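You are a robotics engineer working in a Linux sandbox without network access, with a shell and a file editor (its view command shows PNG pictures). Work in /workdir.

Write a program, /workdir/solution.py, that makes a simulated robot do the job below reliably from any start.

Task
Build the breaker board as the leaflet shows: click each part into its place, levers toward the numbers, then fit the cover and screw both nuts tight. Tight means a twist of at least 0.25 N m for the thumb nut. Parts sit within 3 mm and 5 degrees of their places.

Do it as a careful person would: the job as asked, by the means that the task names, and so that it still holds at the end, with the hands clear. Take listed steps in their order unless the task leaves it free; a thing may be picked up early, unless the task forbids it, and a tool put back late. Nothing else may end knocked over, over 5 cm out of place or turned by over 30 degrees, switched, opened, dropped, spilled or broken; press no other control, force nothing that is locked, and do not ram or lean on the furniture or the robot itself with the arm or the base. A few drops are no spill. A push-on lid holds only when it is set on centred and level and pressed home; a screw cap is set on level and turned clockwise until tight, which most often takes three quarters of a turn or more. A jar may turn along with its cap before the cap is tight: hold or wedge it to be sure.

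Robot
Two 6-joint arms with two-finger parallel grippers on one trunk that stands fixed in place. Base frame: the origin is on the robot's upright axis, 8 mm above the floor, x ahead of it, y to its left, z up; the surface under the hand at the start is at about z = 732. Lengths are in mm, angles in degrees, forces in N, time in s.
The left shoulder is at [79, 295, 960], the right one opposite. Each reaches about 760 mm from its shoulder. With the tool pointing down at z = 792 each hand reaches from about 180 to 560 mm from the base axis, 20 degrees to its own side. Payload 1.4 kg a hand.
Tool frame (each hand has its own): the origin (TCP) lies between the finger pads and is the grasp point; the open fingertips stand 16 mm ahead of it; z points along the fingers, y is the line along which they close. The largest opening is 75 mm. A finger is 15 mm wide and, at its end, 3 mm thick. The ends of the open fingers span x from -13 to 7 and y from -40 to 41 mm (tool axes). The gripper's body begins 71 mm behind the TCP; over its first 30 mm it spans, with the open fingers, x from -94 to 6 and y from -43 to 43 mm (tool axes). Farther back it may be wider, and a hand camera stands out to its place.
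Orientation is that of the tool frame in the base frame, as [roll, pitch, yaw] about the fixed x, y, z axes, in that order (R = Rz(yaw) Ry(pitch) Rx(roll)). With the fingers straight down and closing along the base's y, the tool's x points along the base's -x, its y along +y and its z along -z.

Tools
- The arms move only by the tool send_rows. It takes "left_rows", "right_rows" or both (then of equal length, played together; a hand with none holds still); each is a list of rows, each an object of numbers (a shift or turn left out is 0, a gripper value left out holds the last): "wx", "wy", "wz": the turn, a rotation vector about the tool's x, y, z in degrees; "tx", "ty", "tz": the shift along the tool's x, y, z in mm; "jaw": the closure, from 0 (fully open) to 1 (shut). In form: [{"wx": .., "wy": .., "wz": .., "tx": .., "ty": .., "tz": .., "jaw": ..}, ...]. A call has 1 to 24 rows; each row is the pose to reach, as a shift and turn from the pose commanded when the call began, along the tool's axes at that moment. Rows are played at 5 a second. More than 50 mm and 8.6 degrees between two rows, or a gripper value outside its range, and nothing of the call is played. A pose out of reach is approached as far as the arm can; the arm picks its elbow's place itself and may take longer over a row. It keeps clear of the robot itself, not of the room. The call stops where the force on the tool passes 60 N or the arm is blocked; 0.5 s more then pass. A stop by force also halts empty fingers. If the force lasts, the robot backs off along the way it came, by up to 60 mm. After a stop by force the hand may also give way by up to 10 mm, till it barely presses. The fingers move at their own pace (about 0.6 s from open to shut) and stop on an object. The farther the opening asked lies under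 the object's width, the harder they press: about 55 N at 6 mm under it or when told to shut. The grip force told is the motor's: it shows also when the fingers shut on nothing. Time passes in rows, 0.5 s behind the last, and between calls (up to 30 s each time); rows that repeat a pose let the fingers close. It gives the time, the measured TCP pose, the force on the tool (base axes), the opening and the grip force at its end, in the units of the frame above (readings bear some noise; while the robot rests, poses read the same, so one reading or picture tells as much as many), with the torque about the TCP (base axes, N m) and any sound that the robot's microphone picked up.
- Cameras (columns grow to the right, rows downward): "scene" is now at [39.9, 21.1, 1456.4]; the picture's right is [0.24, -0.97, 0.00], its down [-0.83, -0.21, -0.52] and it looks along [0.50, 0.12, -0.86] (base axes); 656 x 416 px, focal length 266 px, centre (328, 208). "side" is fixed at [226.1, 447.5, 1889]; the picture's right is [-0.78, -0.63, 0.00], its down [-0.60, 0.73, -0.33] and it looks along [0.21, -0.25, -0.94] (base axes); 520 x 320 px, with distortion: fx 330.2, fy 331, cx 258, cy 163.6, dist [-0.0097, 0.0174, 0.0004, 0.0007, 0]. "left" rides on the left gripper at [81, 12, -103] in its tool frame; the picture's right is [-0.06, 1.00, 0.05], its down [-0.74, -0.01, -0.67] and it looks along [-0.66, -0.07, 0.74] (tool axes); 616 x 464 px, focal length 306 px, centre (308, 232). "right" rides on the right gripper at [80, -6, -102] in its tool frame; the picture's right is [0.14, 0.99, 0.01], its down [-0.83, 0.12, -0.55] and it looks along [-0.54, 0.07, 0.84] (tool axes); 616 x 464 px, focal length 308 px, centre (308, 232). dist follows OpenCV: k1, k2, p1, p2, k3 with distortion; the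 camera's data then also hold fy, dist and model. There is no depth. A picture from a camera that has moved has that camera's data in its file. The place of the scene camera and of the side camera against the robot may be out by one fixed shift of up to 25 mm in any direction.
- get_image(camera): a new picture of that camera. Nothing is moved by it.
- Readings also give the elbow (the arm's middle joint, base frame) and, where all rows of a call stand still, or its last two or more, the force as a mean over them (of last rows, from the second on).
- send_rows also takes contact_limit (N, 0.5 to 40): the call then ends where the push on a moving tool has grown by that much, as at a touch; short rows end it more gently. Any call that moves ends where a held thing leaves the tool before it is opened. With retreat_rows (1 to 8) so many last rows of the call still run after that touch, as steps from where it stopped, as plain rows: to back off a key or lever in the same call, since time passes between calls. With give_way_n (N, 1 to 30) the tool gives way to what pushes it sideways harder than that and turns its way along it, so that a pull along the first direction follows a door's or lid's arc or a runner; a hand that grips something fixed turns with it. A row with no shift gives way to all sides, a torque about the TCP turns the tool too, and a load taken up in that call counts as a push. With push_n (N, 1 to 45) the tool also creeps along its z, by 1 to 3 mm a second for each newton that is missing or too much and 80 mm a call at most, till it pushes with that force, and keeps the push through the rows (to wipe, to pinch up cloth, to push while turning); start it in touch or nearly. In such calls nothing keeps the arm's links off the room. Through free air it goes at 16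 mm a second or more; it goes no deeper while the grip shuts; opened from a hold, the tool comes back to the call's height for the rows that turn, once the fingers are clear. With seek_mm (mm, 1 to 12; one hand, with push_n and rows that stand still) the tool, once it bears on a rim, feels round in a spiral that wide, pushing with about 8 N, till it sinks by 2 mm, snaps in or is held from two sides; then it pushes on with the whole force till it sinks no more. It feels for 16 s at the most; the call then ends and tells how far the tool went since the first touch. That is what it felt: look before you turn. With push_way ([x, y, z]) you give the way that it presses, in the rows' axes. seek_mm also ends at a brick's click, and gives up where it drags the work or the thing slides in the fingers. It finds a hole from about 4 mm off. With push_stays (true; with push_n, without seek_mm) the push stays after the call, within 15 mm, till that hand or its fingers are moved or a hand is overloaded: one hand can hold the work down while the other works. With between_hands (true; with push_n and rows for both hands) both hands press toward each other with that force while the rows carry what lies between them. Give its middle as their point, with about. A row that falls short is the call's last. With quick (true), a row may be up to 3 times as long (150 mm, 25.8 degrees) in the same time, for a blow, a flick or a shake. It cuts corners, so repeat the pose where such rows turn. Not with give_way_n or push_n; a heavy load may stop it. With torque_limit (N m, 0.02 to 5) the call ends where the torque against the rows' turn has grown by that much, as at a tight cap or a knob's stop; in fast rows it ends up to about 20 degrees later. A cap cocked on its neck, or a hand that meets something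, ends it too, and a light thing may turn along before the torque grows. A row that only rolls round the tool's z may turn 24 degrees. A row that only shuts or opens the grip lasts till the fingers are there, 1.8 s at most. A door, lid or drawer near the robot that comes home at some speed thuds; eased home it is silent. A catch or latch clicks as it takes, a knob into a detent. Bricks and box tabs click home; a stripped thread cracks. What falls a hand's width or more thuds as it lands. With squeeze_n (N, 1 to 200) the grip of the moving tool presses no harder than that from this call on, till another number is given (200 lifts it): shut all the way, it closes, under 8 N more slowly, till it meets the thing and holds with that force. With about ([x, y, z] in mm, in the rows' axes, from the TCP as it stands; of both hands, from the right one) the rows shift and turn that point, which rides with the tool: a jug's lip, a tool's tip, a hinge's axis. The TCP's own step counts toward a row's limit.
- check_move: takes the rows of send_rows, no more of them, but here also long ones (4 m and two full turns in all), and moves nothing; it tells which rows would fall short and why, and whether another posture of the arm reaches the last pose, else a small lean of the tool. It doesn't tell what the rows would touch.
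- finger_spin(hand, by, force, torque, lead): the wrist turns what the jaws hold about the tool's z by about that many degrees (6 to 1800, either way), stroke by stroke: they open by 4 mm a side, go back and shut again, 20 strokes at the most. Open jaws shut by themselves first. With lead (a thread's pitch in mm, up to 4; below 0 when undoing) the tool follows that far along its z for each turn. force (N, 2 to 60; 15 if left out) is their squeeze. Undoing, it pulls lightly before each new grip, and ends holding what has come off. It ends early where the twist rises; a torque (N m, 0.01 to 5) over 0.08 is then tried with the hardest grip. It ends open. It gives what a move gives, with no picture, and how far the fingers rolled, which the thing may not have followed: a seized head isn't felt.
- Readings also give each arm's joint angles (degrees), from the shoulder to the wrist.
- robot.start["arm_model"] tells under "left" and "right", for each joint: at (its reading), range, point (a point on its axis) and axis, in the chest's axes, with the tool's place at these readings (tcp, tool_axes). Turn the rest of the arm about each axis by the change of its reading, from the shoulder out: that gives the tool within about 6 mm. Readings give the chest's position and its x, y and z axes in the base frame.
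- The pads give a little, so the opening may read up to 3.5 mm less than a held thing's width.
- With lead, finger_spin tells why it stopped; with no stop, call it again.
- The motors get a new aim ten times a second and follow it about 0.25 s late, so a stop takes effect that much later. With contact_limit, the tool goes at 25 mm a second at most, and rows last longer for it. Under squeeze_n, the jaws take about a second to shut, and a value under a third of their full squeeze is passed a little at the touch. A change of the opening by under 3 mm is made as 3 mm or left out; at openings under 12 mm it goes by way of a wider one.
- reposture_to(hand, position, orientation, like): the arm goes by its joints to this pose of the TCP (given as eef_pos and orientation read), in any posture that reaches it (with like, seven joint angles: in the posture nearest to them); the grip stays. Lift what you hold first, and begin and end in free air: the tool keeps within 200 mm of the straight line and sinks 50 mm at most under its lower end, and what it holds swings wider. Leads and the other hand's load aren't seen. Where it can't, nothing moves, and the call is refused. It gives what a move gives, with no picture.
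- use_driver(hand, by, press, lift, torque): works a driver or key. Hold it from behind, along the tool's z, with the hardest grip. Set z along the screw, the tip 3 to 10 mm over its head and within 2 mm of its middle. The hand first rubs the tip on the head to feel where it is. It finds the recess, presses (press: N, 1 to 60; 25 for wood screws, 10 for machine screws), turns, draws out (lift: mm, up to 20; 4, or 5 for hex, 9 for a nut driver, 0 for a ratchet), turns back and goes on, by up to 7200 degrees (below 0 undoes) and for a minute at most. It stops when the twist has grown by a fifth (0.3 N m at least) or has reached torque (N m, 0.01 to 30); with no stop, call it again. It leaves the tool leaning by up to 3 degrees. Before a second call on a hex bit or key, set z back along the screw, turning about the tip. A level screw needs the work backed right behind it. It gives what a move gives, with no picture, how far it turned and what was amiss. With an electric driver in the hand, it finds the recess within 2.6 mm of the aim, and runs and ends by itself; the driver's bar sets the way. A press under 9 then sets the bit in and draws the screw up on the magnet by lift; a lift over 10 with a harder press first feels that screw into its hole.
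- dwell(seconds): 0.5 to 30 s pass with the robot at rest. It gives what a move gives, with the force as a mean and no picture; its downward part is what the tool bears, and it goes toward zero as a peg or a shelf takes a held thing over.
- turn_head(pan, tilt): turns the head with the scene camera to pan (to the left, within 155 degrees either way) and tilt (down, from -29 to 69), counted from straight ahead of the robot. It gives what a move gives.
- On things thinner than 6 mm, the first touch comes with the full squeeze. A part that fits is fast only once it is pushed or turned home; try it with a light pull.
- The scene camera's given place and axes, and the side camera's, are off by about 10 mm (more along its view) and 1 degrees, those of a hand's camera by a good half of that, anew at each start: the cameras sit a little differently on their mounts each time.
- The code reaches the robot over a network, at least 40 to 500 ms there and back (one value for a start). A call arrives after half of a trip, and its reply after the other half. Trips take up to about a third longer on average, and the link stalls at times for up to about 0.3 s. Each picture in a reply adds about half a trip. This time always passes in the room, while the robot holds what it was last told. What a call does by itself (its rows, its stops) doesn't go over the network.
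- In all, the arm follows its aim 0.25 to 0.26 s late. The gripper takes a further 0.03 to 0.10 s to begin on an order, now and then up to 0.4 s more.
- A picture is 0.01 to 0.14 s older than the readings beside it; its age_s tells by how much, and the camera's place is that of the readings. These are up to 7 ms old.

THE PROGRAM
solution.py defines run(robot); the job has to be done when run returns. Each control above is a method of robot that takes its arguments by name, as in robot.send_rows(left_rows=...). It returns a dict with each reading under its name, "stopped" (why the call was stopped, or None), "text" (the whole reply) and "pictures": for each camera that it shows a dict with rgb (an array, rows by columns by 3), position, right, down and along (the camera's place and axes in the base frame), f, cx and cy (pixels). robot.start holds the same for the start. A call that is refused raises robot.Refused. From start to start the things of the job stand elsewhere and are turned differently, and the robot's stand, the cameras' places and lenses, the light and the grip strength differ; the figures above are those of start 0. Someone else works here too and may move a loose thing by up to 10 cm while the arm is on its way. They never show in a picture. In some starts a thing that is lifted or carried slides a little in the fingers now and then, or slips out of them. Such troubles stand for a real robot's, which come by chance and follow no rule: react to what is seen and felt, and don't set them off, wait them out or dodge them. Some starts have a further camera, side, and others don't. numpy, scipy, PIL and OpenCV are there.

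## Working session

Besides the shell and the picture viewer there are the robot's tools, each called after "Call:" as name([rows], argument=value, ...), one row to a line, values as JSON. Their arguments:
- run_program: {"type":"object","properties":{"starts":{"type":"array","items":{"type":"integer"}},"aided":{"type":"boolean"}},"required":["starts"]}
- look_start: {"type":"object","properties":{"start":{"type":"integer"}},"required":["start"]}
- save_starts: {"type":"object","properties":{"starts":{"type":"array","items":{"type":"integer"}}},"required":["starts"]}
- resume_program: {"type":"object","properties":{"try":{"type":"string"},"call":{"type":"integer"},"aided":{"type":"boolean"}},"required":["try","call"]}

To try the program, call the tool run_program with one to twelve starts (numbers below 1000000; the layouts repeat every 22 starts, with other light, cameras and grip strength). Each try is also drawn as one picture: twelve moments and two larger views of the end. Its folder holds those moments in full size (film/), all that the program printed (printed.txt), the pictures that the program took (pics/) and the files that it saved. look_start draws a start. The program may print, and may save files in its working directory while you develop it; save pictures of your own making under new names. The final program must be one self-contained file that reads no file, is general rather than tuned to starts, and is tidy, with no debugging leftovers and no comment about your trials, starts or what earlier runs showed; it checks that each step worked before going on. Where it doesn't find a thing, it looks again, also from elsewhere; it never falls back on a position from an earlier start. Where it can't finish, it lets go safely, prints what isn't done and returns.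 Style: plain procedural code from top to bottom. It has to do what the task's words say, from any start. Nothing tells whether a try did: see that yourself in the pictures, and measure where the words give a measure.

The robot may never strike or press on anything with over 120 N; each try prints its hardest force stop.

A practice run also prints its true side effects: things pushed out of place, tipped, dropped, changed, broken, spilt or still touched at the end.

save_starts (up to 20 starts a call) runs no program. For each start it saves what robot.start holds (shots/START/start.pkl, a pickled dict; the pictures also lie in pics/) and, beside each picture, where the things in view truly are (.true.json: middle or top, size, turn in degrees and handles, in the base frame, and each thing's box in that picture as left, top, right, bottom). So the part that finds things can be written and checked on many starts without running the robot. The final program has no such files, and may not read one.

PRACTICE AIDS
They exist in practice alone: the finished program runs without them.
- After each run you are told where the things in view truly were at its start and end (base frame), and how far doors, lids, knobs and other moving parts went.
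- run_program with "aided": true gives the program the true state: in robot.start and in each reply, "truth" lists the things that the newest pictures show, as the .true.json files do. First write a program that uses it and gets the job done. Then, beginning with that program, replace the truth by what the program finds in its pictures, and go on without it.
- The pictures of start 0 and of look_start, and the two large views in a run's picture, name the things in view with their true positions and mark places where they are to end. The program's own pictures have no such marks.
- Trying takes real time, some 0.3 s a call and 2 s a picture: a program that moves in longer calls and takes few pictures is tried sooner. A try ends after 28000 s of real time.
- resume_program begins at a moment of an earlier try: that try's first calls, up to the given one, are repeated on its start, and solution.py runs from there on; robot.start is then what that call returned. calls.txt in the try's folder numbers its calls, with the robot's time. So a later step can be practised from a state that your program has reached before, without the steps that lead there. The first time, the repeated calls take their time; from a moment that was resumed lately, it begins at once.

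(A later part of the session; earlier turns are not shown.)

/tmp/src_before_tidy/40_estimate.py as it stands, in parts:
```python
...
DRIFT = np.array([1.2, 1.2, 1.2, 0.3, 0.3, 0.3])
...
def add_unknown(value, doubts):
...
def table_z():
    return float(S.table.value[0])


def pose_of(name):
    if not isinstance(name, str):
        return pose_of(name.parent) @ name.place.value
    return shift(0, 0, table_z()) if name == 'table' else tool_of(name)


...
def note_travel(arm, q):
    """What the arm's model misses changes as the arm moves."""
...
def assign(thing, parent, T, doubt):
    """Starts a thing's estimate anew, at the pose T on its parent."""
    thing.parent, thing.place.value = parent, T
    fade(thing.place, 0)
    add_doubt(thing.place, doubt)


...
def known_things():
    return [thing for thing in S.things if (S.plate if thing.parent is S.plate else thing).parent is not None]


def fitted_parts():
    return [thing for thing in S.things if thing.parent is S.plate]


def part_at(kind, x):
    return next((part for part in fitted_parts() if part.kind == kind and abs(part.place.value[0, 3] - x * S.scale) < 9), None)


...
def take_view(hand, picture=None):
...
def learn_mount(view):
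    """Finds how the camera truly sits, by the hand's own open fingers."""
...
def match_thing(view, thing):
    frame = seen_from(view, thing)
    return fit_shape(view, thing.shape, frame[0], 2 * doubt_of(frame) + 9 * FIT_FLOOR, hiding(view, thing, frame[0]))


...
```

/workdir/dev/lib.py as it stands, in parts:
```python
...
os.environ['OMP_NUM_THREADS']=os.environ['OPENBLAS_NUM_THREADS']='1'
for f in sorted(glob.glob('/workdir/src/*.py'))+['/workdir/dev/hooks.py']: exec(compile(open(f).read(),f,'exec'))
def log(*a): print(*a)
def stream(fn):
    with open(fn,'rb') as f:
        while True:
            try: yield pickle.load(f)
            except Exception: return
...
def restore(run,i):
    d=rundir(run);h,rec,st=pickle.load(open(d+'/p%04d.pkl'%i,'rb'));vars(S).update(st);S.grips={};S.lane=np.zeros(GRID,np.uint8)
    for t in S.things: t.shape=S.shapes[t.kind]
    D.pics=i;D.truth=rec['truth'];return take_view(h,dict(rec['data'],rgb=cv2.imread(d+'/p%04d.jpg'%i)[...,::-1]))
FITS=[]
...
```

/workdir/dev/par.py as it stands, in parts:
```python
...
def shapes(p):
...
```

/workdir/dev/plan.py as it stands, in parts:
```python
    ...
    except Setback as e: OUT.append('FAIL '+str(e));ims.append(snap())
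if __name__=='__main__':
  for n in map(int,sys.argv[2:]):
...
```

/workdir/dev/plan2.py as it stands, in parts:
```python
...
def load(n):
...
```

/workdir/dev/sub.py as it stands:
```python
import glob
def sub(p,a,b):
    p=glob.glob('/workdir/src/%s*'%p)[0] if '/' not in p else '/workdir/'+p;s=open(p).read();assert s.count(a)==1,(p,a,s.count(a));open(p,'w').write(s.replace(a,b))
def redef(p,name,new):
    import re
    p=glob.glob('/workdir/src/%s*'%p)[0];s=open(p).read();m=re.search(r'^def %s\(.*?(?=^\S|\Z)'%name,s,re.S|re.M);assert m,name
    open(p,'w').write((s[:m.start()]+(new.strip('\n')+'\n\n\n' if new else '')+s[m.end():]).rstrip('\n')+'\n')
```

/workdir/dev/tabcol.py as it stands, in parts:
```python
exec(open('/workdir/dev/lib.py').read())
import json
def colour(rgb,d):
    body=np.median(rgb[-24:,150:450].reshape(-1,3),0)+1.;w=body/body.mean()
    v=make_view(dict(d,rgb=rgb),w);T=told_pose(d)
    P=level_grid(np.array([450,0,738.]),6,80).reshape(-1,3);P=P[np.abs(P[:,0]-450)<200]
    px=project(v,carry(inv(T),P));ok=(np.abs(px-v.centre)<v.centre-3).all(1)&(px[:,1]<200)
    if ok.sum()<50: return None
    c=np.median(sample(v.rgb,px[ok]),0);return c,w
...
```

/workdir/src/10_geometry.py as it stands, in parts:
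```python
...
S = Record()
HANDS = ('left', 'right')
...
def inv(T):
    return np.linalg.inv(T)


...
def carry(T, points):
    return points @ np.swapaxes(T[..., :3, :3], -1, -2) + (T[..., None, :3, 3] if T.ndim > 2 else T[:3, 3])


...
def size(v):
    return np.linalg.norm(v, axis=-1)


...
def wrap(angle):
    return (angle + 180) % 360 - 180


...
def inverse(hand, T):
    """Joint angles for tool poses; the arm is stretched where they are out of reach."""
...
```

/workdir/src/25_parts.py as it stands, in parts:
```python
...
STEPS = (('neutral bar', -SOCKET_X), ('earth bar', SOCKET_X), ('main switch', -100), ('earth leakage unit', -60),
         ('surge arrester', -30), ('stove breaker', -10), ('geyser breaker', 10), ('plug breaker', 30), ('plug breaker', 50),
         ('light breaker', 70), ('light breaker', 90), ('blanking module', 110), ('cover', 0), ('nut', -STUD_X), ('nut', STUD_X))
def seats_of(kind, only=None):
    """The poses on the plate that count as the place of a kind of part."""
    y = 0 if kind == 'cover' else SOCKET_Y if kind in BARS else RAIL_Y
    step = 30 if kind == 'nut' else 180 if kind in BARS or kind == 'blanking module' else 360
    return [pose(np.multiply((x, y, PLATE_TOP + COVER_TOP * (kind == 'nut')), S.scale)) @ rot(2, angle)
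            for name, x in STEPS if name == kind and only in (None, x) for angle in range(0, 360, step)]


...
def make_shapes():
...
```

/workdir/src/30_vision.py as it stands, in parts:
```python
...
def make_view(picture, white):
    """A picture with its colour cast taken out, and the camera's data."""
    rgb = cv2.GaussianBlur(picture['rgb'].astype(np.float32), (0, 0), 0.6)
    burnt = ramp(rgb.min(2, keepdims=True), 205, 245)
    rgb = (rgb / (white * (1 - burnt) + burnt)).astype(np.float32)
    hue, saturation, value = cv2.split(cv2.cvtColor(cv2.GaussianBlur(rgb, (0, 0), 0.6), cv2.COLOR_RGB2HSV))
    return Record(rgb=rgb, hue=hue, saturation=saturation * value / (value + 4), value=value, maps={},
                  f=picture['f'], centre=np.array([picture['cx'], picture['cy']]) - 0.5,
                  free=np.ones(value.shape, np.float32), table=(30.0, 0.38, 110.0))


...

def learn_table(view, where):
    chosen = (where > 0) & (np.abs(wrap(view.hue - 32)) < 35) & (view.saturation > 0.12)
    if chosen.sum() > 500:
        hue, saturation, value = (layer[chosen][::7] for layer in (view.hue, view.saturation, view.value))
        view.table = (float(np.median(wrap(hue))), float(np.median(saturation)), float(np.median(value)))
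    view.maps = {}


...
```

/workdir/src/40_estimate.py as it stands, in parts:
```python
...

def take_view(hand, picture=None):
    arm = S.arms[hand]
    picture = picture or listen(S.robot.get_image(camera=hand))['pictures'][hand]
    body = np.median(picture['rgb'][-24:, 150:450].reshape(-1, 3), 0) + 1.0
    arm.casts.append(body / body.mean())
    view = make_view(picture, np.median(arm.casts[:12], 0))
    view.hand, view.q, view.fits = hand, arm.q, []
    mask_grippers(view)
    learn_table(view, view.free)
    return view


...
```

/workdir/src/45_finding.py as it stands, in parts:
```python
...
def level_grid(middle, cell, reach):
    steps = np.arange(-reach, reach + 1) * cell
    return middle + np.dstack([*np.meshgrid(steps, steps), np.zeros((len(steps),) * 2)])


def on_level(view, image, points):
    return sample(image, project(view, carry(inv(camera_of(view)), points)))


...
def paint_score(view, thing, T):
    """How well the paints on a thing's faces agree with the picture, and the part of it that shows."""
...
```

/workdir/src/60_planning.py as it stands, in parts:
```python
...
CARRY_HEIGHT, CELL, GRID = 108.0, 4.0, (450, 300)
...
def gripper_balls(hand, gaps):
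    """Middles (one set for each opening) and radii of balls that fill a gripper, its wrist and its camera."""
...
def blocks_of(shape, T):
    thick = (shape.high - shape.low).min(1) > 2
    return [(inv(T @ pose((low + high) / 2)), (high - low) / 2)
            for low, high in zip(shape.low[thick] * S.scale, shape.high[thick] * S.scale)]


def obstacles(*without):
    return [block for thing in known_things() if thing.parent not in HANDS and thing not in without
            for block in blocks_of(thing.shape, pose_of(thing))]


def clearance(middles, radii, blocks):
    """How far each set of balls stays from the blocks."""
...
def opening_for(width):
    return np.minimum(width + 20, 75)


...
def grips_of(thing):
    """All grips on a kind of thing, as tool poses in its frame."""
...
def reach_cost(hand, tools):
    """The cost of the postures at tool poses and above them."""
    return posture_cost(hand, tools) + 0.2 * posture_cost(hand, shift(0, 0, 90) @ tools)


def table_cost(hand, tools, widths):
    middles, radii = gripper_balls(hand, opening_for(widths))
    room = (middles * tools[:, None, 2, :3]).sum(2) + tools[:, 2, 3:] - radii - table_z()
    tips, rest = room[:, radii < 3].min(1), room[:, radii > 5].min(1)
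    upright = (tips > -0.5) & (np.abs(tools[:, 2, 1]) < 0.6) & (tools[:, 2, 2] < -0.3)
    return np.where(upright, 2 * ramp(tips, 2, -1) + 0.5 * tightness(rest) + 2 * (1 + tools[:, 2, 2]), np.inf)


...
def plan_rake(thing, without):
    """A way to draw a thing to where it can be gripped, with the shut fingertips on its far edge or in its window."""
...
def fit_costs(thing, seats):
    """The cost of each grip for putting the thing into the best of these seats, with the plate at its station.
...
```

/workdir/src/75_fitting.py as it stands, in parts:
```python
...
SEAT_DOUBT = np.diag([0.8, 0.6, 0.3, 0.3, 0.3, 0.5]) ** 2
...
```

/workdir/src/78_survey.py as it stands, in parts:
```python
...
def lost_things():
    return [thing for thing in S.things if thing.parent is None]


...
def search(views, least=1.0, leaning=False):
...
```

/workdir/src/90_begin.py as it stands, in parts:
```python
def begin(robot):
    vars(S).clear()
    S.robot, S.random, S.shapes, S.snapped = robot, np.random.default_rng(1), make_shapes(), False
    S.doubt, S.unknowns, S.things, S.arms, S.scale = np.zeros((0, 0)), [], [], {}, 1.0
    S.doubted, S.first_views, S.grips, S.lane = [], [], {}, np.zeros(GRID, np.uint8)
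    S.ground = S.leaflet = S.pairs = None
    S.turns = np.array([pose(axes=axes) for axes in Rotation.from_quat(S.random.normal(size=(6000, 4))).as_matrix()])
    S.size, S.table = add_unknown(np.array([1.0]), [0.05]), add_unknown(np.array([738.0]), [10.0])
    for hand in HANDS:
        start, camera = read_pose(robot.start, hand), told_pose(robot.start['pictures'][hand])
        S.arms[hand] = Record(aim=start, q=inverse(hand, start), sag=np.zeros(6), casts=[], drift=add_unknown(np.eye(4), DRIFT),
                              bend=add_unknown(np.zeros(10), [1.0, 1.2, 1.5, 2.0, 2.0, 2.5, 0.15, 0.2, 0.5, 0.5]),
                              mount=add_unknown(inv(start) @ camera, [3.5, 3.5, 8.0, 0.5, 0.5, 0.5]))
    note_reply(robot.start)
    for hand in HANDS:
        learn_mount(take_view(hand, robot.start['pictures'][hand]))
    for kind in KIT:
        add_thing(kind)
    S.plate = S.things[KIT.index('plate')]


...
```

Call:
save_starts(starts=[1041,1042,1043,1044,1045,1046,1047,1048,1049,1050,1051,1052,1053,1054,1055,1056,1057,1058,1059,1060])

```text
shots/1041: start.pkl, pics/000_scene.true.json, pics/000_right.true.json, pics/000_left.true.json, pics/000_side.true.json
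shots/1042: start.pkl, pics/000_scene.true.json, pics/000_right.true.json, pics/000_left.true.json, pics/000_side.true.json
shots/1043: start.pkl, pics/000_scene.true.json, pics/000_right.true.json, pics/000_left.true.json, pics/000_side.true.json
shots/1044: start.pkl, pics/000_scene.true.json, pics/000_right.true.json, pics/000_left.true.json, pics/000_side.true.json
shots/1045: start.pkl, pics/000_scene.true.json, pics/000_right.true.json, pics/000_left.true.json, pics/000_side.true.json
shots/1046: start.pkl, pics/000_scene.true.json, pics/000_right.true.json, pics/000_left.true.json, pics/000_side.true.json
shots/1047: start.pkl, pics/000_scene.true.json, pics/000_right.true.json, pics/000_left.true.json, pics/000_side.true.json
shots/1048: start.pkl, pics/000_scene.true.json, pics/000_right.true.json, pics/000_left.true.json, pics/000_side.true.json
shots/1049: start.pkl, pics/000_scene.true.json, pics/000_right.true.json, pics/000_left.true.json, pics/000_side.true.json
shots/1050: start.pkl, pics/000_scene.true.json, pics/000_right.true.json, pics/000_left.true.json, pics/000_side.true.json
shots/1051: start.pkl, pics/000_scene.true.json, pics/000_right.true.json, pics/000_left.true.json, pics/000_side.true.json
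shots/1052: start.pkl, pics/000_scene.true.json, pics/000_right.true.json, pics/000_left.true.json, pics/000_side.true.json
shots/1053: start.pkl, pics/000_scene.true.json, pics/000_right.true.json, pics/000_left.true.json, pics/000_side.true.json
shots/1054: start.pkl, pics/000_scene.true.json, pics/000_right.true.json, pics/000_left.true.json, pics/000_side.true.json
shots/1055: start.pkl, pics/000_scene.true.json, pics/000_right.true.json, pics/000_left.true.json, pics/000_side.true.json
shots/1056: start.pkl, pics/000_scene.true.json, pics/000_right.true.json, pics/000_left.true.json, pics/000_side.true.json
shots/1057: start.pkl, pics/000_scene.true.json, pics/000_right.true.json, pics/000_left.true.json, pics/000_side.true.json
shots/1058: start.pkl, pics/000_scene.true.json, pics/000_right.true.json, pics/000_left.true.json, pics/000_side.true.json
shots/1059: start.pkl, pics/000_scene.true.json, pics/000_right.true.json, pics/000_left.true.json, pics/000_side.true.json
shots/1060: start.pkl, pics/000_scene.true.json, pics/000_right.true.json, pics/000_left.true.json, pics/000_side.true.json
```

Call:
save_starts(starts=[1061,1062,1063,1064,1065,1066,1067,1068,1069,1070,1071,1072,1073,1074,1075,1076,1077,1078,1079,312869])

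```text
shots/1061: start.pkl, pics/000_scene.true.json, pics/000_right.true.json, pics/000_left.true.json, pics/000_side.true.json
shots/1062: start.pkl, pics/000_scene.true.json, pics/000_right.true.json, pics/000_left.true.json, pics/000_side.true.json
shots/1063: start.pkl, pics/000_scene.true.json, pics/000_right.true.json, pics/000_left.true.json, pics/000_side.true.json
shots/1064: start.pkl, pics/000_scene.true.json, pics/000_right.true.json, pics/000_left.true.json, pics/000_side.true.json
shots/1065: start.pkl, pics/000_scene.true.json, pics/000_right.true.json, pics/000_left.true.json, pics/000_side.true.json
shots/1066: start.pkl, pics/000_scene.true.json, pics/000_right.true.json, pics/000_left.true.json, pics/000_side.true.json
shots/1067: start.pkl, pics/000_scene.true.json, pics/000_right.true.json, pics/000_left.true.json, pics/000_side.true.json
shots/1068: start.pkl, pics/000_scene.true.json, pics/000_right.true.json, pics/000_left.true.json, pics/000_side.true.json
shots/1069: start.pkl, pics/000_scene.true.json, pics/000_right.true.json, pics/000_left.true.json, pics/000_side.true.json
shots/1070: start.pkl, pics/000_scene.true.json, pics/000_right.true.json, pics/000_left.true.json, pics/000_side.true.json
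shots/1071: start.pkl, pics/000_scene.true.json, pics/000_right.true.json, pics/000_left.true.json, pics/000_side.true.json
shots/1072: start.pkl, pics/000_scene.true.json, pics/000_right.true.json, pics/000_left.true.json, pics/000_side.true.json
shots/1073: start.pkl, pics/000_scene.true.json, pics/000_right.true.json, pics/000_left.true.json, pics/000_side.true.json
shots/1074: start.pkl, pics/000_scene.true.json, pics/000_right.true.json, pics/000_left.true.json, pics/000_side.true.json
shots/1075: start.pkl, pics/000_scene.true.json, pics/000_right.true.json, pics/000_left.true.json, pics/000_side.true.json
shots/1076: start.pkl, pics/000_scene.true.json, pics/000_right.true.json, pics/000_left.true.json, pics/000_side.true.json
shots/1077: start.pkl, pics/000_scene.true.json, pics/000_right.true.json, pics/000_left.true.json, pics/000_side.true.json
shots/1078: start.pkl, pics/000_scene.true.json, pics/000_right.true.json, pics/000_left.true.json, pics/000_side.true.json
shots/1079: start.pkl, pics/000_scene.true.json, pics/000_right.true.json, pics/000_left.true.json, pics/000_side.true.json
shots/312869: start.pkl, pics/000_scene.true.json, pics/000_right.true.json, pics/000_left.true.json, pics/000_side.true.json
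```

```bash
cd /workdir && python3 dev/tabcol.py
```

```text
153
hue 1031:-5/0.19 70:-2/0.17 312869:-2/0.16 500007:1/0.18 419314:2/0.29 7:4/0.27 610018:5/0.20 1057:5/0.21 4754:5/0.24 1069:8/0.20 1071:8/0.18 77:8/0.28 ... 9:45/0.33 1051:45/0.46 610012:46/0.28 11:46/0.40 2718:46/0.34 15:46/0.55 75:46/0.36 1065:47/0.47 610016:48/0.53 892433:48/0.35 85:49/0.49 84:49/0.45
sat 1044:12/0.11 312869:-2/0.16 70:-2/0.17 1070:30/0.17 610006:32/0.17 1071:8/0.18 500007:1/0.18 1035:20/0.18 13:24/0.19 69:13/0.19 1031:-5/0.19 1069:8/0.20 ... 1065:47/0.47 1074:41/0.47 123478:34/0.47 1060:32/0.48 85:49/0.49 1023:45/0.50 610016:48/0.53 15:46/0.55
[1.19 1.01 0.8 ] [0.05 0.05 0.08] [1.07 0.89 0.58] [1.31 1.13 0.95]
```

View /workdir/v/a.png

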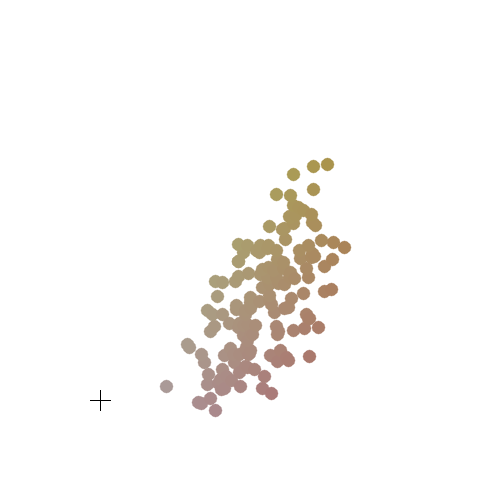

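```bash
cd /workdir && cp -r src /tmp/src_042 && python3 - <<'E'
exec(open('/workdir/dev/sub.py').read())
redef('30','learn_table','''def learn_table(view, usual):
    """The table's colour in this picture, from the pixels that are like its usual colour."""
    view.table = cv2.cvtColor(np.float32([[usual]]), cv2.COLOR_RGB2HSV)[0, 0]
    view.table[0] = wrap(view.table[0])
    chosen = (view.free > 0) & (np.abs(wrap(view.hue - view.table[0])) < 32) & (view.saturation > 0.4 * view.table[1])
    if chosen.sum() > 500:
        view.table = [float(np.median(layer[chosen][::7])) for layer in (wrap(view.hue), view.saturation, view.value)]
''')
sub('30',""",
                  free=np.ones(value.shape, np.float32), table=(30.0, 0.38, 110.0))""",""", free=np.ones(value.shape, np.float32))""")
sub('40',"""    learn_table(view, view.free)
""","""    points = level_grid(0, 8, 30) * [1, 2.2, 0] + (480, 0, table_z())
    seen = on_level(view, view.free, points) > 0.99
    if seen.sum() > 150:
        arm.tints.append(np.median(on_level(view, picture['rgb'], points)[seen], 0))
    learn_table(view, np.median(arm.tints[:9], 0) / white if arm.tints else (110, 90, 70))
""")
sub('40',"""    view = make_view(picture, np.median(arm.casts[:12], 0))
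""","""    white = np.median(arm.casts[:12], 0)
    view = make_view(picture, white)
""")
sub('40',"""def take_view(hand, picture=None):
""","""def take_view(hand, picture=None):
    \"\"\"A picture of a hand's camera. Its first pictures tell the colour cast, by the gripper, and the table's colour.\"\"\"
""")
sub('90',"sag=np.zeros(6), casts=[], drift=add_unknown(np.eye(4), DRIFT),","sag=np.zeros(6), casts=[], tints=[],\n                              drift=add_unknown(np.eye(4), DRIFT),")
E
cat > dev/surv2.py <<'E'
import sys
SRC=sys.argv[1]
exec(open('/workdir/dev/lib.py').read().replace('/workdir/src',SRC))
def note_fit(*a): pass
def log(*a): pass
G=[]
def note_guess(view,thing,f): G.append((view,thing,f))
def replay(d,n=16):
    views=[]
    for i in range(1,n+1):
        h,rec,st=pickle.load(open(d+'/p%04d.pkl'%i,'rb'))
        if i==1:
            vars(S).update(st);S.grips={};S.lane=np.zeros(GRID,np.uint8);S.ground=None;S.first_views=[];S.leaflet=None
            for t in S.things: t.shape=S.shapes[t.kind]
            for k in HANDS: S.arms[k].tints=[]
        for k in HANDS: note_travel(S.arms[k],st['arms'][k].q);S.arms[k].gap=st['arms'][k].gap
        v=take_view(h,dict(rec['data'],rgb=cv2.imread(d+'/p%04d.jpg'%i)[...,::-1].copy()));v.i=i;learn_mount(v);views.append(v)
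    S.first_views+=[Record(hand=v.hand,q=v.q,fits=v.fits) for v in views]
    return views
if __name__=='__main__':
  for r in sys.argv[2:]:
    t0=time.time();G.clear();views=replay('runs/'+r);search(views,1.1)
    T=np.array([v.table for v in views])
    print(r,'h%.0f..%.0f s%.2f..%.2f'%(T[:,0].min(),T[:,0].max(),T[:,1].min(),T[:,1].max()),' '.join('%s%.0f'%(t.kind[:2],100*f.worth) for v,t,f in G),'%.0fs'%(time.time()-t0),flush=True)
E
R="042_start312869 033_start70 038_start500007 033_start69 032_start85 042_start419314"
(python3 dev/surv2.py /workdir/src $R > /tmp/o1 2>&1 & python3 dev/surv2.py /tmp/src_042 ${R#* } > /tmp/o2 2>&1; wait); cat /tmp/o1; echo; cat /tmp/o2
```

```text
042_start312869 h-22..2 s0.13..0.18 pl129 ma139 ea137 su126 ge104 pl122 pl114 st119 ne124 ea118 co114 li110 li126 bl120 nu120 nu131 62s
033_start70 h-6..9 s0.20..0.25 pl140 ma130 ea117 su124 ge128 pl118 pl134 st118 ne121 ea123 co145 li132 li121 bl126 nu135 nu134 40s
038_start500007 h-4..3 s0.13..0.22 pl136 ma113 ea144 su127 ge120 pl115 pl105 st109 ne135 ea137 co143 li129 li126 bl133 nu139 nu115 55s
033_start69 h7..23 s0.16..0.23 pl126 ma135 ea121 su111 ge129 pl124 pl113 st109 ne104 ea125 co130 li128 li131 bl129 nu129 nu129 61s
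032_start85 h49..53 s0.44..0.55 pl135 ma128 ea134 su113 ge123 pl133 pl129 st128 ne122 ea126 co119 li117 li125 bl116 nu118 nu110 46s
042_start419314 h1..4 s0.28..0.32 pl134 ma120 ea122 su127 ge114 pl131 pl129 st123 ne129 ea115 co114 li123 li124 bl129 nu138 nu128 44s

033_start70 h-1..9 s0.21..0.25 pl139 ma130 ea117 su124 ge128 pl118 pl134 st118 ne122 ea123 co145 li132 li122 bl127 nu135 nu135 42s
038_start500007 h-1..9 s0.15..0.23 pl138 ma114 ea144 su127 ge121 pl115 pl107 st109 ne135 ea137 co143 li128 li126 bl133 nu139 nu115 55s
033_start69 h9..23 s0.16..0.23 pl139 ma134 ea120 su111 ge129 pl124 pl113 st110 ne104 ea124 co130 li128 li131 bl130 nu131 nu129 61s
032_start85 h49..53 s0.44..0.55 pl135 ma127 ea135 su114 ge123 pl133 pl129 st128 ne122 ea126 co119 li116 li125 bl117 nu118 nu110 47s
042_start419314 h1..4 s0.28..0.32 pl134 ma120 ea122 su128 ge114 pl131 pl129 st123 ne129 ea114 co114 li123 li124 bl130 nu139 nu129 45s
```

```bash
cd /workdir && cat > /tmp/t3.py <<'E'
import glob,re,collections,numpy as np
rows=collections.defaultdict(list)
for r in sorted(glob.glob('runs/03[1-8]_start*')+glob.glob('runs/04[12]_start*')):
    try: L=open(r+'/log.txt').read().split('\n')
    except: continue
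    plan=None;last=0;res=[]
    for l in L:
        m=re.search(r'PLAN (\w+ ?)!([lr])(\d+):(\d+)',l)
        if 'PLAN' in l: plan=m;last=0
        m=re.search(r'  press (\d+)',l)
        if m: last=int(m.group(1))
        if plan and plan.group(1) not in('earb','neul','cov','nut'):
            m=re.search(r'SEATED .* (True|False) \[(.*)\]',l)
            if m:
                v=np.array(m.group(2).split(),float);res.append((plan.group(2),int(plan.group(3)),v[0],v[3],v[5],last if m.group(1)=='True' else 99,int(plan.group(4))))
            if "didn't click" in l: res.append((plan.group(2),int(plan.group(3)),-1,0,0,100,int(plan.group(4))));print(r,l[:90],plan.group(0))
    med=np.median([x[5] for x in res]) if res else 0
    for x in res: rows[x[0],round(x[1]/7.5)*7.5*np.sign(x[2]+1e-9)].append((x[5]-med,x[5],x[3],x[4],x[6]))
for k in sorted(rows):
    a=np.array(rows[k]);print(k,len(a),'extra %.1f'%a[:,0].clip(-30,30).mean(),'n>=+14:',(a[:,0]>=14).sum(),'nosnap',(a[:,1]>60).sum(),'x %.1f z %.1f cost %.1f'%tuple(np.median(a[:,2:],0)))
E
python3 /tmp/t3.py; cat > /tmp/t4.py <<'E'
exec(open('/workdir/dev/lib.py').read())
np.set_printoptions(precision=1,suppress=True,linewidth=200)
def cp(run,n):
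    st=pickle.load(open('runs/%s/cp%d.pkl'%(run,n),'rb'))
    st=st if isinstance(st,dict) else [x for x in st if isinstance(x,dict) and 'things' in x][0]
    vars(S).update(st);S.grips={};S.shapes=make_shapes()
    if not hasattr(S,'lane'): S.lane=np.zeros(GRID,np.uint8)
    for t in S.things: t.shape=S.shapes[t.kind]
if __name__=='__main__':
  cp('042_start454418',982)
  t=[t for t in known_things() if t.kind=='light breaker'][0];g=grips_of(t);S.station=pose_of(S.plate);seat=seats_of(t.kind,70)[0]
  parts=[b for p in fitted_parts() for b in blocks_of(p.shape,S.station@p.place.value)]
  m,r=gripper_balls('left',g.widths-8);c=clearance(carry(S.station@seat@g.tools,m),r,parts);F=fit_costs(t,[seat])
  for i in np.flatnonzero(np.isfinite(F[1])&(g.tools[:,0,0]>0)): print(i,'tilt %.0f'%np.degrees(np.arcsin(g.tools[i,0,2])),g.tools[i,:3,3],'clear %.1f'%c[i],F[:,i])
E
python3 /tmp/t4.py
```

```text
runs/034_start74 [727 1068/1239] SETBACK the light breaker didn't click  PLAN ligb!r7:12
runs/042_start454418 [1017 1760/1966] SETBACK the light breaker didn't click  PLAN ligb!r7:12
('l', np.float64(-30.0)) 7 extra -6.9 n>=+14: 0 nosnap 0 x 2.1 z 64.9 cost 6.0
('l', np.float64(-22.5)) 18 extra -1.7 n>=+14: 1 nosnap 0 x 0.8 z 65.9 cost 4.0
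('l', np.float64(-7.5)) 5 extra 6.7 n>=+14: 2 nosnap 0 x 0.6 z 66.4 cost 1.0
('l', np.float64(0.0)) 42 extra 4.0 n>=+14: 15 nosnap 1 x -0.4 z 64.3 cost 1.0
('l', np.float64(7.5)) 19 extra -0.3 n>=+14: 2 nosnap 0 x -0.7 z 64.6 cost 1.0
('l', np.float64(15.0)) 55 extra -0.7 n>=+14: 3 nosnap 0 x 1.3 z 64.7 cost 3.0
('l', np.float64(22.5)) 46 extra -2.9 n>=+14: 1 nosnap 1 x 0.1 z 65.8 cost 4.0
('l', np.float64(30.0)) 4 extra -19.0 n>=+14: 0 nosnap 0 x -2.0 z 64.6 cost 6.0
('l', np.float64(37.5)) 1 extra 0.0 n>=+14: 0 nosnap 0 x -1.4 z 59.7 cost 9.0
('r', np.float64(-30.0)) 7 extra -1.3 n>=+14: 0 nosnap 0 x 9.0 z 62.9 cost 10.0
('r', np.float64(-22.5)) 168 extra -2.3 n>=+14: 8 nosnap 1 x 8.4 z 64.1 cost 3.0
('r', np.float64(-15.0)) 60 extra 1.5 n>=+14: 5 nosnap 0 x 7.8 z 67.5 cost 3.0
('r', np.float64(-7.5)) 11 extra 3.0 n>=+14: 2 nosnap 2 x 5.4 z 65.2 cost 10.0
('r', np.float64(0.0)) 5 extra -7.6 n>=+14: 0 nosnap 0 x 0.9 z 65.2 cost 3.0
('r', np.float64(7.5)) 1 extra 0.0 n>=+14: 0 nosnap 0 x 3.3 z 64.1 cost 10.0
('r', np.float64(15.0)) 15 extra -3.5 n>=+14: 0 nosnap 0 x 0.7 z 67.9 cost 3.0
('r', np.float64(22.5)) 9 extra 1.8 n>=+14: 0 nosnap 0 x -0.1 z 66.6 cost 3.0
30 tilt -38 [ 4.9 -0.  59.3] clear -0.9 [ inf 12.4]
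31 tilt -30 [ 4.  -0.  59.9] clear -1.6 [inf 10.]
32 tilt -23 [ 3.1 -0.  60.4] clear -2.1 [inf 9.6]
33 tilt -15 [ 2.1 -0.  60.7] clear -2.1 [inf 9.7]
34 tilt -7 [ 1.  -0.  60.9] clear -2.6 [ inf 10.7]
35 tilt -0 [ 0. -0. 61.] clear -2.6 [ inf 11.2]
36 tilt 7 [-1.   0.  60.9] clear -2.6 [ inf 12.2]
78 tilt -38 [ 4.9 -0.  61.7] clear -0.9 [ inf 10.8]
79 tilt -30 [ 4.  -0.  62.3] clear -1.6 [inf 8.5]
80 tilt -23 [ 3.1 -0.  62.7] clear -2.1 [inf 7.7]
81 tilt -15 [ 2.1 -0.  63.1] clear -2.1 [inf 7.6]
82 tilt -7 [ 1.  -0.  63.3] clear -2.1 [inf  8.]
83 tilt -0 [ 0.  -0.  63.3] clear -2.6 [inf 9.4]
84 tilt 7 [-1.   0.  63.3] clear -2.6 [ inf 10.3]
130 tilt -38 [ 8.2 -0.  61.7] clear 2.4 [inf 7.1]
131 tilt -30 [ 7.3 -0.  62.3] clear 1.7 [inf 4.3]
132 tilt -23 [ 6.4 -0.  62.7] clear 1.2 [inf 3.4]
133 tilt -15 [ 5.4 -0.  63.1] clear 0.7 [inf 3.7]
134 tilt -7 [ 4.4 -0.  63.3] clear -1.1 [inf 6.1]
135 tilt -0 [ 3.3 -0.  63.3] clear -2.6 [inf 8.3]
136 tilt 7 [ 2.3  0.  63.3] clear -2.6 [inf  9.]
178 tilt -38 [ 1.5 -0.  61.7] clear -1.7 [ inf 12.8]
179 tilt -30 [ 0.7 -0.  62.3] clear -2.1 [ inf 10.1]
180 tilt -23 [-0.3 -0.  62.7] clear -2.1 [inf 8.6]
181 tilt -15 [-1.3 -0.  63.1] clear -2.1 [inf  8.]
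182 tilt -7 [-2.3 -0.  63.3] clear -2.1 [inf 8.7]
183 tilt -0 [-3.3 -0.  63.3] clear -2.6 [ inf 10.5]
184 tilt 7 [-4.4  0.  63.3] clear -2.6 [inf 12.]
234 tilt -38 [10.3 -0.  61.7] clear 4.5 [inf 7.1]
235 tilt -30 [ 9.4 -0.  62.3] clear 3.8 [inf  4.]
236 tilt -23 [ 8.5 -0.  62.7] clear 3.3 [inf 2.5]
237 tilt -15 [ 7.5 -0.  63.1] clear 1.4 [inf 2.7]
238 tilt -7 [ 6.5 -0.  63.3] clear -0.7 [inf 5.3]
239 tilt -0 [ 5.4 -0.  63.3] clear -2.1 [inf 7.5]
240 tilt 7 [ 4.4  0.  63.3] clear -2.6 [inf 8.9]
283 tilt -38 [-0.5 -0.  61.7] clear -1.7 [ inf 14.2]
284 tilt -30 [-1.4 -0.  62.3] clear -2.1 [ inf 10.8]
285 tilt -23 [-2.4 -0.  62.7] clear -2.1 [inf 9.4]
286 tilt -15 [-3.3 -0.  63.1] clear -2.1 [inf 8.9]
287 tilt -7 [-4.4 -0.  63.3] clear -2.3 [inf 9.2]
288 tilt -0 [-5.4 -0.  63.3] clear -2.6 [ inf 10.8]
289 tilt 7 [-6.5  0.  63.3] clear -2.6 [ inf 12.6]
```

```bash
cd /workdir && cat > /tmp/t5.py <<'E'
exec(open('/workdir/dev/lib.py').read())
import re,collections
C=collections.Counter()
for r in sorted(glob.glob('runs/03[1-8]_start*')+glob.glob('runs/04[12]_start*')):
    if not os.path.exists(r+'/calls.pkl'): continue
    for n,c in enumerate(stream(r+'/calls.pkl')):
        t=[x for x in c if isinstance(x,dict) and 'text' in x]
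        if t and 'heard' in t[0]['text']:
            h=re.split(r'[\n|]',t[0]['text'].partition('heard')[2])[0];C[h]+=1
            if 'pop' in h or 'crack' in h: print(r,n+1,h)
print(C)
for i in (297,298,299):
  for k in range(3):
    v=restore('042_start454418',i) if 0 else None
E
python3 /tmp/t5.py; sed -i "s/    D.pics=i;D.truth=rec\['truth'\]/    for a in S.arms.values(): vars(a).setdefault('tints',[])\n    D.pics=i;D.truth=rec['truth']/" dev/lib.py; cat > /tmp/t6.py <<'E'
exec(open('/workdir/dev/lib.py').read())
def score(v,t,kind,x):
    keep=t.parent,t.place.value.copy(),S.doubt.copy()
    assign(t,S.plate,seats_of(kind,x)[0],4*SEAT_DOUBT+np.diag([0,0,9,0,0,0]));o=[]
    for k in range(3):
        f=match_thing(v,t);o.append('-' if f is None else '%.2f+%.2f n%d s%.0f'%(f.match,.5*paint_score(v,t,f.T)[0],f.count,f.strain))
    t.parent,t.place.value,S.doubt=keep;return o
for i in (297,298,299):
    v=restore('042_start454418',i);print(i,'FALSE',score(v,lost_things()[0],'plug breaker',50))
    for kind,x in STEPS:
        if part_at(kind,x) and x in(-60,60,-30,30,70): print('     ',kind,score(v,part_at(kind,x),kind,x)[0])
E
python3 /tmp/t6.py; grep -n "def part_at" -B6 -A5 src/*.py | cut -d- -f3-; grep -n "def convincing" -A3 src/*.py
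```

```text
Counter()
297 FALSE ['0.79+0.38 n173 s33', '0.80+0.38 n172 s33', '0.79+0.38 n173 s33']
      neutral bar 0.49+0.18 n127 s0
      earth bar 0.67+0.31 n133 s0
      earth leakage unit 0.80+0.26 n138 s0
      surge arrester 0.73+0.24 n121 s0
      plug breaker 0.84+0.39 n166 s0
      light breaker 0.91+0.46 n161 s0
298 FALSE ['0.88+0.43 n149 s30', '0.88+0.43 n148 s30', '0.88+0.43 n150 s30']
      neutral bar 0.34+0.29 n121 s0
      earth bar 0.51+0.34 n123 s0
      earth leakage unit 0.83+0.26 n141 s0
      surge arrester 0.78+0.24 n93 s0
      plug breaker 0.87+0.43 n153 s0
      light breaker 0.84+0.46 n170 s0
299 FALSE ['0.82+0.39 n138 s37', '0.25+0.16 n119 s1', '0.26+0.16 n120 s1']
      neutral bar 0.72+0.18 n93 s0
      earth bar 0.72+0.26 n112 s0
      earth leakage unit 0.81+0.33 n187 s0
      surge arrester 0.79+0.30 n124 s0
      plug breaker 0.81+0.40 n126 s0
      light breaker 0.91+0.46 n125 s1


def fitted_parts():
    return [thing for thing in S.things if thing.parent is S.plate]


src/40_estimate.py:166:def part_at(kind, x):
    return next((part for part in fitted_parts() if part.kind == kind and abs(part.place.value[0, 3] - x * S.scale) < 9), None)


# ---------------------------------------------------------------- looking

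src/40_estimate.py:244:def convincing(fit, least=0.43):
src/40_estimate.py-245-    return fit is not None and fit.count > 12 and fit.match > least + 2 / fit.count + 0.008 * fit.strain and fit.strain < 30
src/40_estimate.py-246-
src/40_estimate.py-247-
```

```bash
cd /workdir && sed -n '/^def plan_next/,/^def plan_drag/p' src/60_planning.py | head -50; cat > /tmp/t7.py <<'E'
__name__='x';exec(open('/tmp/t4.py').read())
cp('042_start312869',1635)
t=[t for t in known_things() if t.kind=='nut' and t.parent=='table'][0];g=grips_of(t);T=pose_of(t);B=obstacles(t)
print(T[:3,3],(inv(pose_of(S.plate))@T)[:3,3],75*S.scale,T[2,:3])
tools=T@g.tools
for h in HANDS:
    r=reach_cost(h,tools);tb=table_cost(h,tools,g.widths);m,ra=gripper_balls(h,opening_for(g.widths));c=clearance(carry(tools,m),ra,B)
    ok=np.isfinite(r+tb);print(h,np.isfinite(r).sum(),ok.sum(),(c[np.isfinite(tb)]>1).sum())
    for i in np.flatnonzero(ok)[np.argsort(-c[ok])[:4]]:
        W=carry(tools[i],m[i]);d=np.min([size(np.maximum(np.abs(carry(b,W))-hf,0))-ra for b,hf in B],0)
        print('  ',i,'clear %.1f'%c[i],tools[i,:3,2].round(2),tools[i,:3,0],inverse(h,tools[i]),m[i][d.argmin()])
p=plan_rake(t,[]);print(p.cost)
E
python3 /tmp/t7.py
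```

```text
def plan_next(thing, seats, direct=True, waiting=()):
    """The next move on a thing's way to a seat. Where no grip gets at it, it is raked, or a neighbour goes first."""
    best, middle = plan_move(thing, goal_costs(thing, seats), direct), middle_of(thing)[:2]
    easiest = grip_costs(thing, pose_of(thing), obstacles(thing), thing.tried).min()
    least = np.inf if np.isinf(best.cost) else easiest
    if least < 14:
        return best
    way = np.linspace(middle, middle + 130 * unit(SHOULDER[HANDS[int(middle[1] < 0)]][:2] - middle), 8)
    others = [other for other in known_things() if other.parent == 'table' and other not in (thing, S.plate, *waiting)]
    others.sort(key=lambda other: cdist(way, carry(pose_of(other), other.shape.edges[:, :3] * S.scale)[:, :2]).min())
    blocker = None
    for count in range(min(len(others), 3) + 1 if len(waiting) < 3 else 1):
        extra = sum(30 if other.kind == 'cover' else 9 for other in others[:count])
        gripped = grip_costs(thing, pose_of(thing), obstacles(thing, *others[:count]), thing.tried).min()
        gripped = gripped if gripped < easiest - 1 else np.inf
        raked = plan_rake(thing, others[:count]) if min(gripped, least - extra) > 14 else Record(cost=np.inf)
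        if extra + min(gripped, raked.cost + 8) < least:
            least = extra + min(gripped, raked.cost + 8)
            best, blocker = (best, others[count - 1]) if count else (raked, None)
    if blocker:
        lane = S.lane
        S.lane = cv2.line(lane.copy(), *(tuple(cell) for cell in cells(way[::7]).astype(int).tolist()), 1, int(130 / CELL))
        fill(S.lane, cells(outline(blocker)), 1)
        aside = plan_next(blocker, seats_of(blocker.kind), False, (thing, *waiting))
        S.lane, best = lane, aside if np.isfinite(aside.cost) else best
    return best


def lane_of(drag):
    """The cells that the plate and the low parts of the grippers sweep, and those between it and the robot."""
    lane = np.zeros(GRID, np.uint8)
    fill(lane, cells(outline(S.plate, shift(-130, 0, 0) @ drag.path[-1])), 1)
    for T in [pose_of(S.plate)] + drag.path:
        fill(lane, cells(outline(S.plate, T)), 1)
        for hand, grip in drag.grips.items():
            middles, radii = gripper_balls(hand, 30.0)
            middles = carry(T @ grips_of(S.plate).tools[grip], middles)
            fill(lane, cells(middles[middles[:, 2] - radii < table_z() + 84]), 1)
    return cv2.dilate(lane, disc(7))


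def things_in(lane):
    """The loose things in a lane; the cover, which can't topple, may be grazed."""
    def crosses(thing):
        own = np.zeros(GRID, np.uint8)
        fill(own, cells(outline(thing)), 1)
        return (cv2.erode(own, disc(11 if thing.kind == 'cover' else 1)) & lane).any()
    return [thing for thing in known_things() if thing.parent == 'table' and thing is not S.plate and crosses(thing)]


[424.4  38.5 740.2] [-52.6  80.5  -0.1] 69.74748670509551 [-0. -0.  1.]
left 364 203 0
   2184 clear 1.0 [-0. -0. -1.] [-1.   0.3  0. ] [-33.8  61.9 -28.2  56.2  -0.  -18.8] [ -1.2 -29.1 -32. ]
   2280 clear 1.0 [-0. -0. -1.] [-1.   0.3  0. ] [-33.8  61.8 -28.2  56.4  -0.  -18.8] [ -1.2 -29.1 -32. ]
   24 clear -1.0 [-0. -0. -1.] [-1. -0.  0.] [-32.6  60.6 -25.5  54.9  -0.  -32.6] [ -1.2  29.1 -32. ]
   120 clear -1.0 [-0. -0. -1.] [-1. -0.  0.] [-32.6  60.5 -25.6  55.1  -0.  -32.6] [ -1.2  29.1 -32. ]
right 283 134 0
   2183 clear -4.2 [ 0.1 -0.  -1. ] [-1.   0.3 -0.1] [ 40.9  65.5 -36.3  56.5  -6.2  55.7] [ -1.2 -29.1 -32. ]
   2279 clear -4.2 [ 0.1 -0.  -1. ] [-1.   0.3 -0.1] [ 40.9  65.4 -36.4  56.7  -6.2  55.7] [ -1.2 -29.1 -32. ]
   214 clear -5.4 [ 0.2  0.1 -1. ] [-0.9 -0.3 -0.3] [ 43.   58.5 -22.2  40.4  -7.   27.2] [ -1.2  29.1 -32. ]
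   1990 clear -5.7 [ 0.2 -0.1 -1. ] [-0.8  0.5 -0.3] [ 43.2  61.7 -28.9  52.8 -14.3  72.6] [ -1.2 -29.1 -32. ]
inf
```

```bash
cd /workdir && cat dev/calls.py | cut -c1-250 | head -12; for r in runs/03[1-8]_start* runs/04[12]_start*; do [ -f $r/calls.pkl ] && n=$(grep -a -o "heard: [a-z, ]*pop" $r/calls.pkl | wc -l) && [ $n -gt 0 ] && echo $r $n; done; cat runs/04[12]_start*/calls.pkl | grep -a -o "heard: [a-z, ]*" | sort | uniq -c
```

```text
exec(open('/workdir/dev/lib.py').read())
run,h,a,b=sys.argv[1],sys.argv[2],int(sys.argv[3]),int(sys.argv[4])
for c in stream(rundir(run)+'/calls.pkl'):
    if a<=c['n']<=b:
        r=c['reply'];rows=c['args'].get(h+'_rows');aim=c['aim'][h]
        if rows: x=rows[-1];aim=aim@nudge(np.array([x.get(k,0.) for k in('tx','ty','tz','wx','wy','wz')]))
        q=inverse(h,read_pose(r,h));print(c['n'],c['name'][:4],len(rows or[]),'q',q.round(1),'lag',(inverse(h,aim)-q).round(1),'F',r[h+'_wrist_force'],r[h+'_torque'],r[h+'_finger_gap'],(r['stopped'] or '')[:40],r['text'].partition('heard')[2][:20].sp
runs/041_start4754 1
runs/042_start454418 1
      2 heard: pop
    167 heard: snap
```

```bash
cd /workdir && python3 dev/calls.py 041_start4754 right 0 3000 | grep -n "pop\|snap\|stopped" | cut -c1-20,110-230 | tail -8;  grep -n "PLAN\|SETBACK\|CUT\|MISSING\|SEATED\|HOME" runs/041_start4754/log.txt | sed 's/joints allow a turn.*| stopped/ stopped/' | cut -c1-190 | tail -16
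```

```text
599:832 send 0 q [-2 [0.03, -0.09, 0.09] 66.5  : snap
645:894 send 5 q [ 3] [0.14, -0.51, -0.12] 45.4  : snap
688:953 send 0 q [-2] [0.0, -0.01, 0.04] 66.5 stopped in row 5 (left hand): the force  : snap
691:956 send 0 q [-1[0.01, -0.01, 0.0] 66.5  : pop
755:1041 send 0 q [-] [-0.01, 0.02, 0.01] 75.0  : snap
786:1080 send 0 q [-1] [0.0, -0.03, 0.0] 75.0 stopped in row 8 (left hand): the held t 
1055:1385 send 0 q [0.3] [-0.04, 0.03, 0.01] 75.0 stopped in row 5 (left hand): the torque 
1231:1580 send 6 q [] [-0.03, -0.44, -0.35] 24.4 stopped in row 5 (right hand): the torqu 
1098:[923 1349/1378] PLAN blan!l23:5 q[  0  27  19  23 -12  31] at[456 283] toFalse
1138:[953 1388/1420] CUT left  stopped in row 5 (left hand): the force on the tool passed its limit at 60 N (the readings are from after the stop); the commanded pose is now the measured one
1139:[955 1389/1422] SETBACK a move was cut short 
1150:[972 1413/1447] PLAN blan!l22:8 q[ -1  21  29  21 -14  37] at[416 273] toFalse
1249:[1042 1492/1549]   SEATED blanking module left [-1.37  0.64  3.16  0.1   0.38  0.57] True [-0.38  0.   -0.93 -1.24 -0.07 67.63]
1253:[1046 1496/1554] PLAN cov>l53:32 q[ 19  61 -26   3 -11   8] at[713 534] to[508 492]
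1273:[1067 1531/1584] PLAN cov!l7:10 q[  24   45  -12   59    7 -109] at[505 495] toFalse
1287:[1080 1552/1599] CUT left  stopped in row 8 (left hand): the held thing left the tool; the commanded pose is now the measured one
1288:[1082 1554/1600] SETBACK a move was cut short 
1294:[1092 1567/1610] PLAN cov>l53:25 q[  2  46   5  -4  34 -31] at[485 484] to[536 492]
1317:[1112 1598/1637] PLAN cov!l22:9 q[ 20  49 -19  54  21 -75] at[536 491] toFalse
1537:[1169 1676/1751]   SEATED cover left [-2.91  0.52  0.18  0.23  0.12  0.14] False [ 0.39  0.   -0.92 -1.26 38.17 70.08]
1541:[1173 1681/1762] PLAN nut!l0:4 q[ -1  17  51  21   0 -60] at[281 256] toFalse
1840:[1385 2049/2414] CUT left  stopped in row 5 (left hand): the torque grew by the amount asked; the commanded pose is now the measured one
1845:[1394 2058/2432] PLAN nut!l23:8 q[ 13  33  22  22  19 -59] at[424 412] toFalse
2182:[1580 2396/2894] CUT right  stopped in row 5 (right hand): the torque grew by the amount asked; the commanded pose is now the measured one
```

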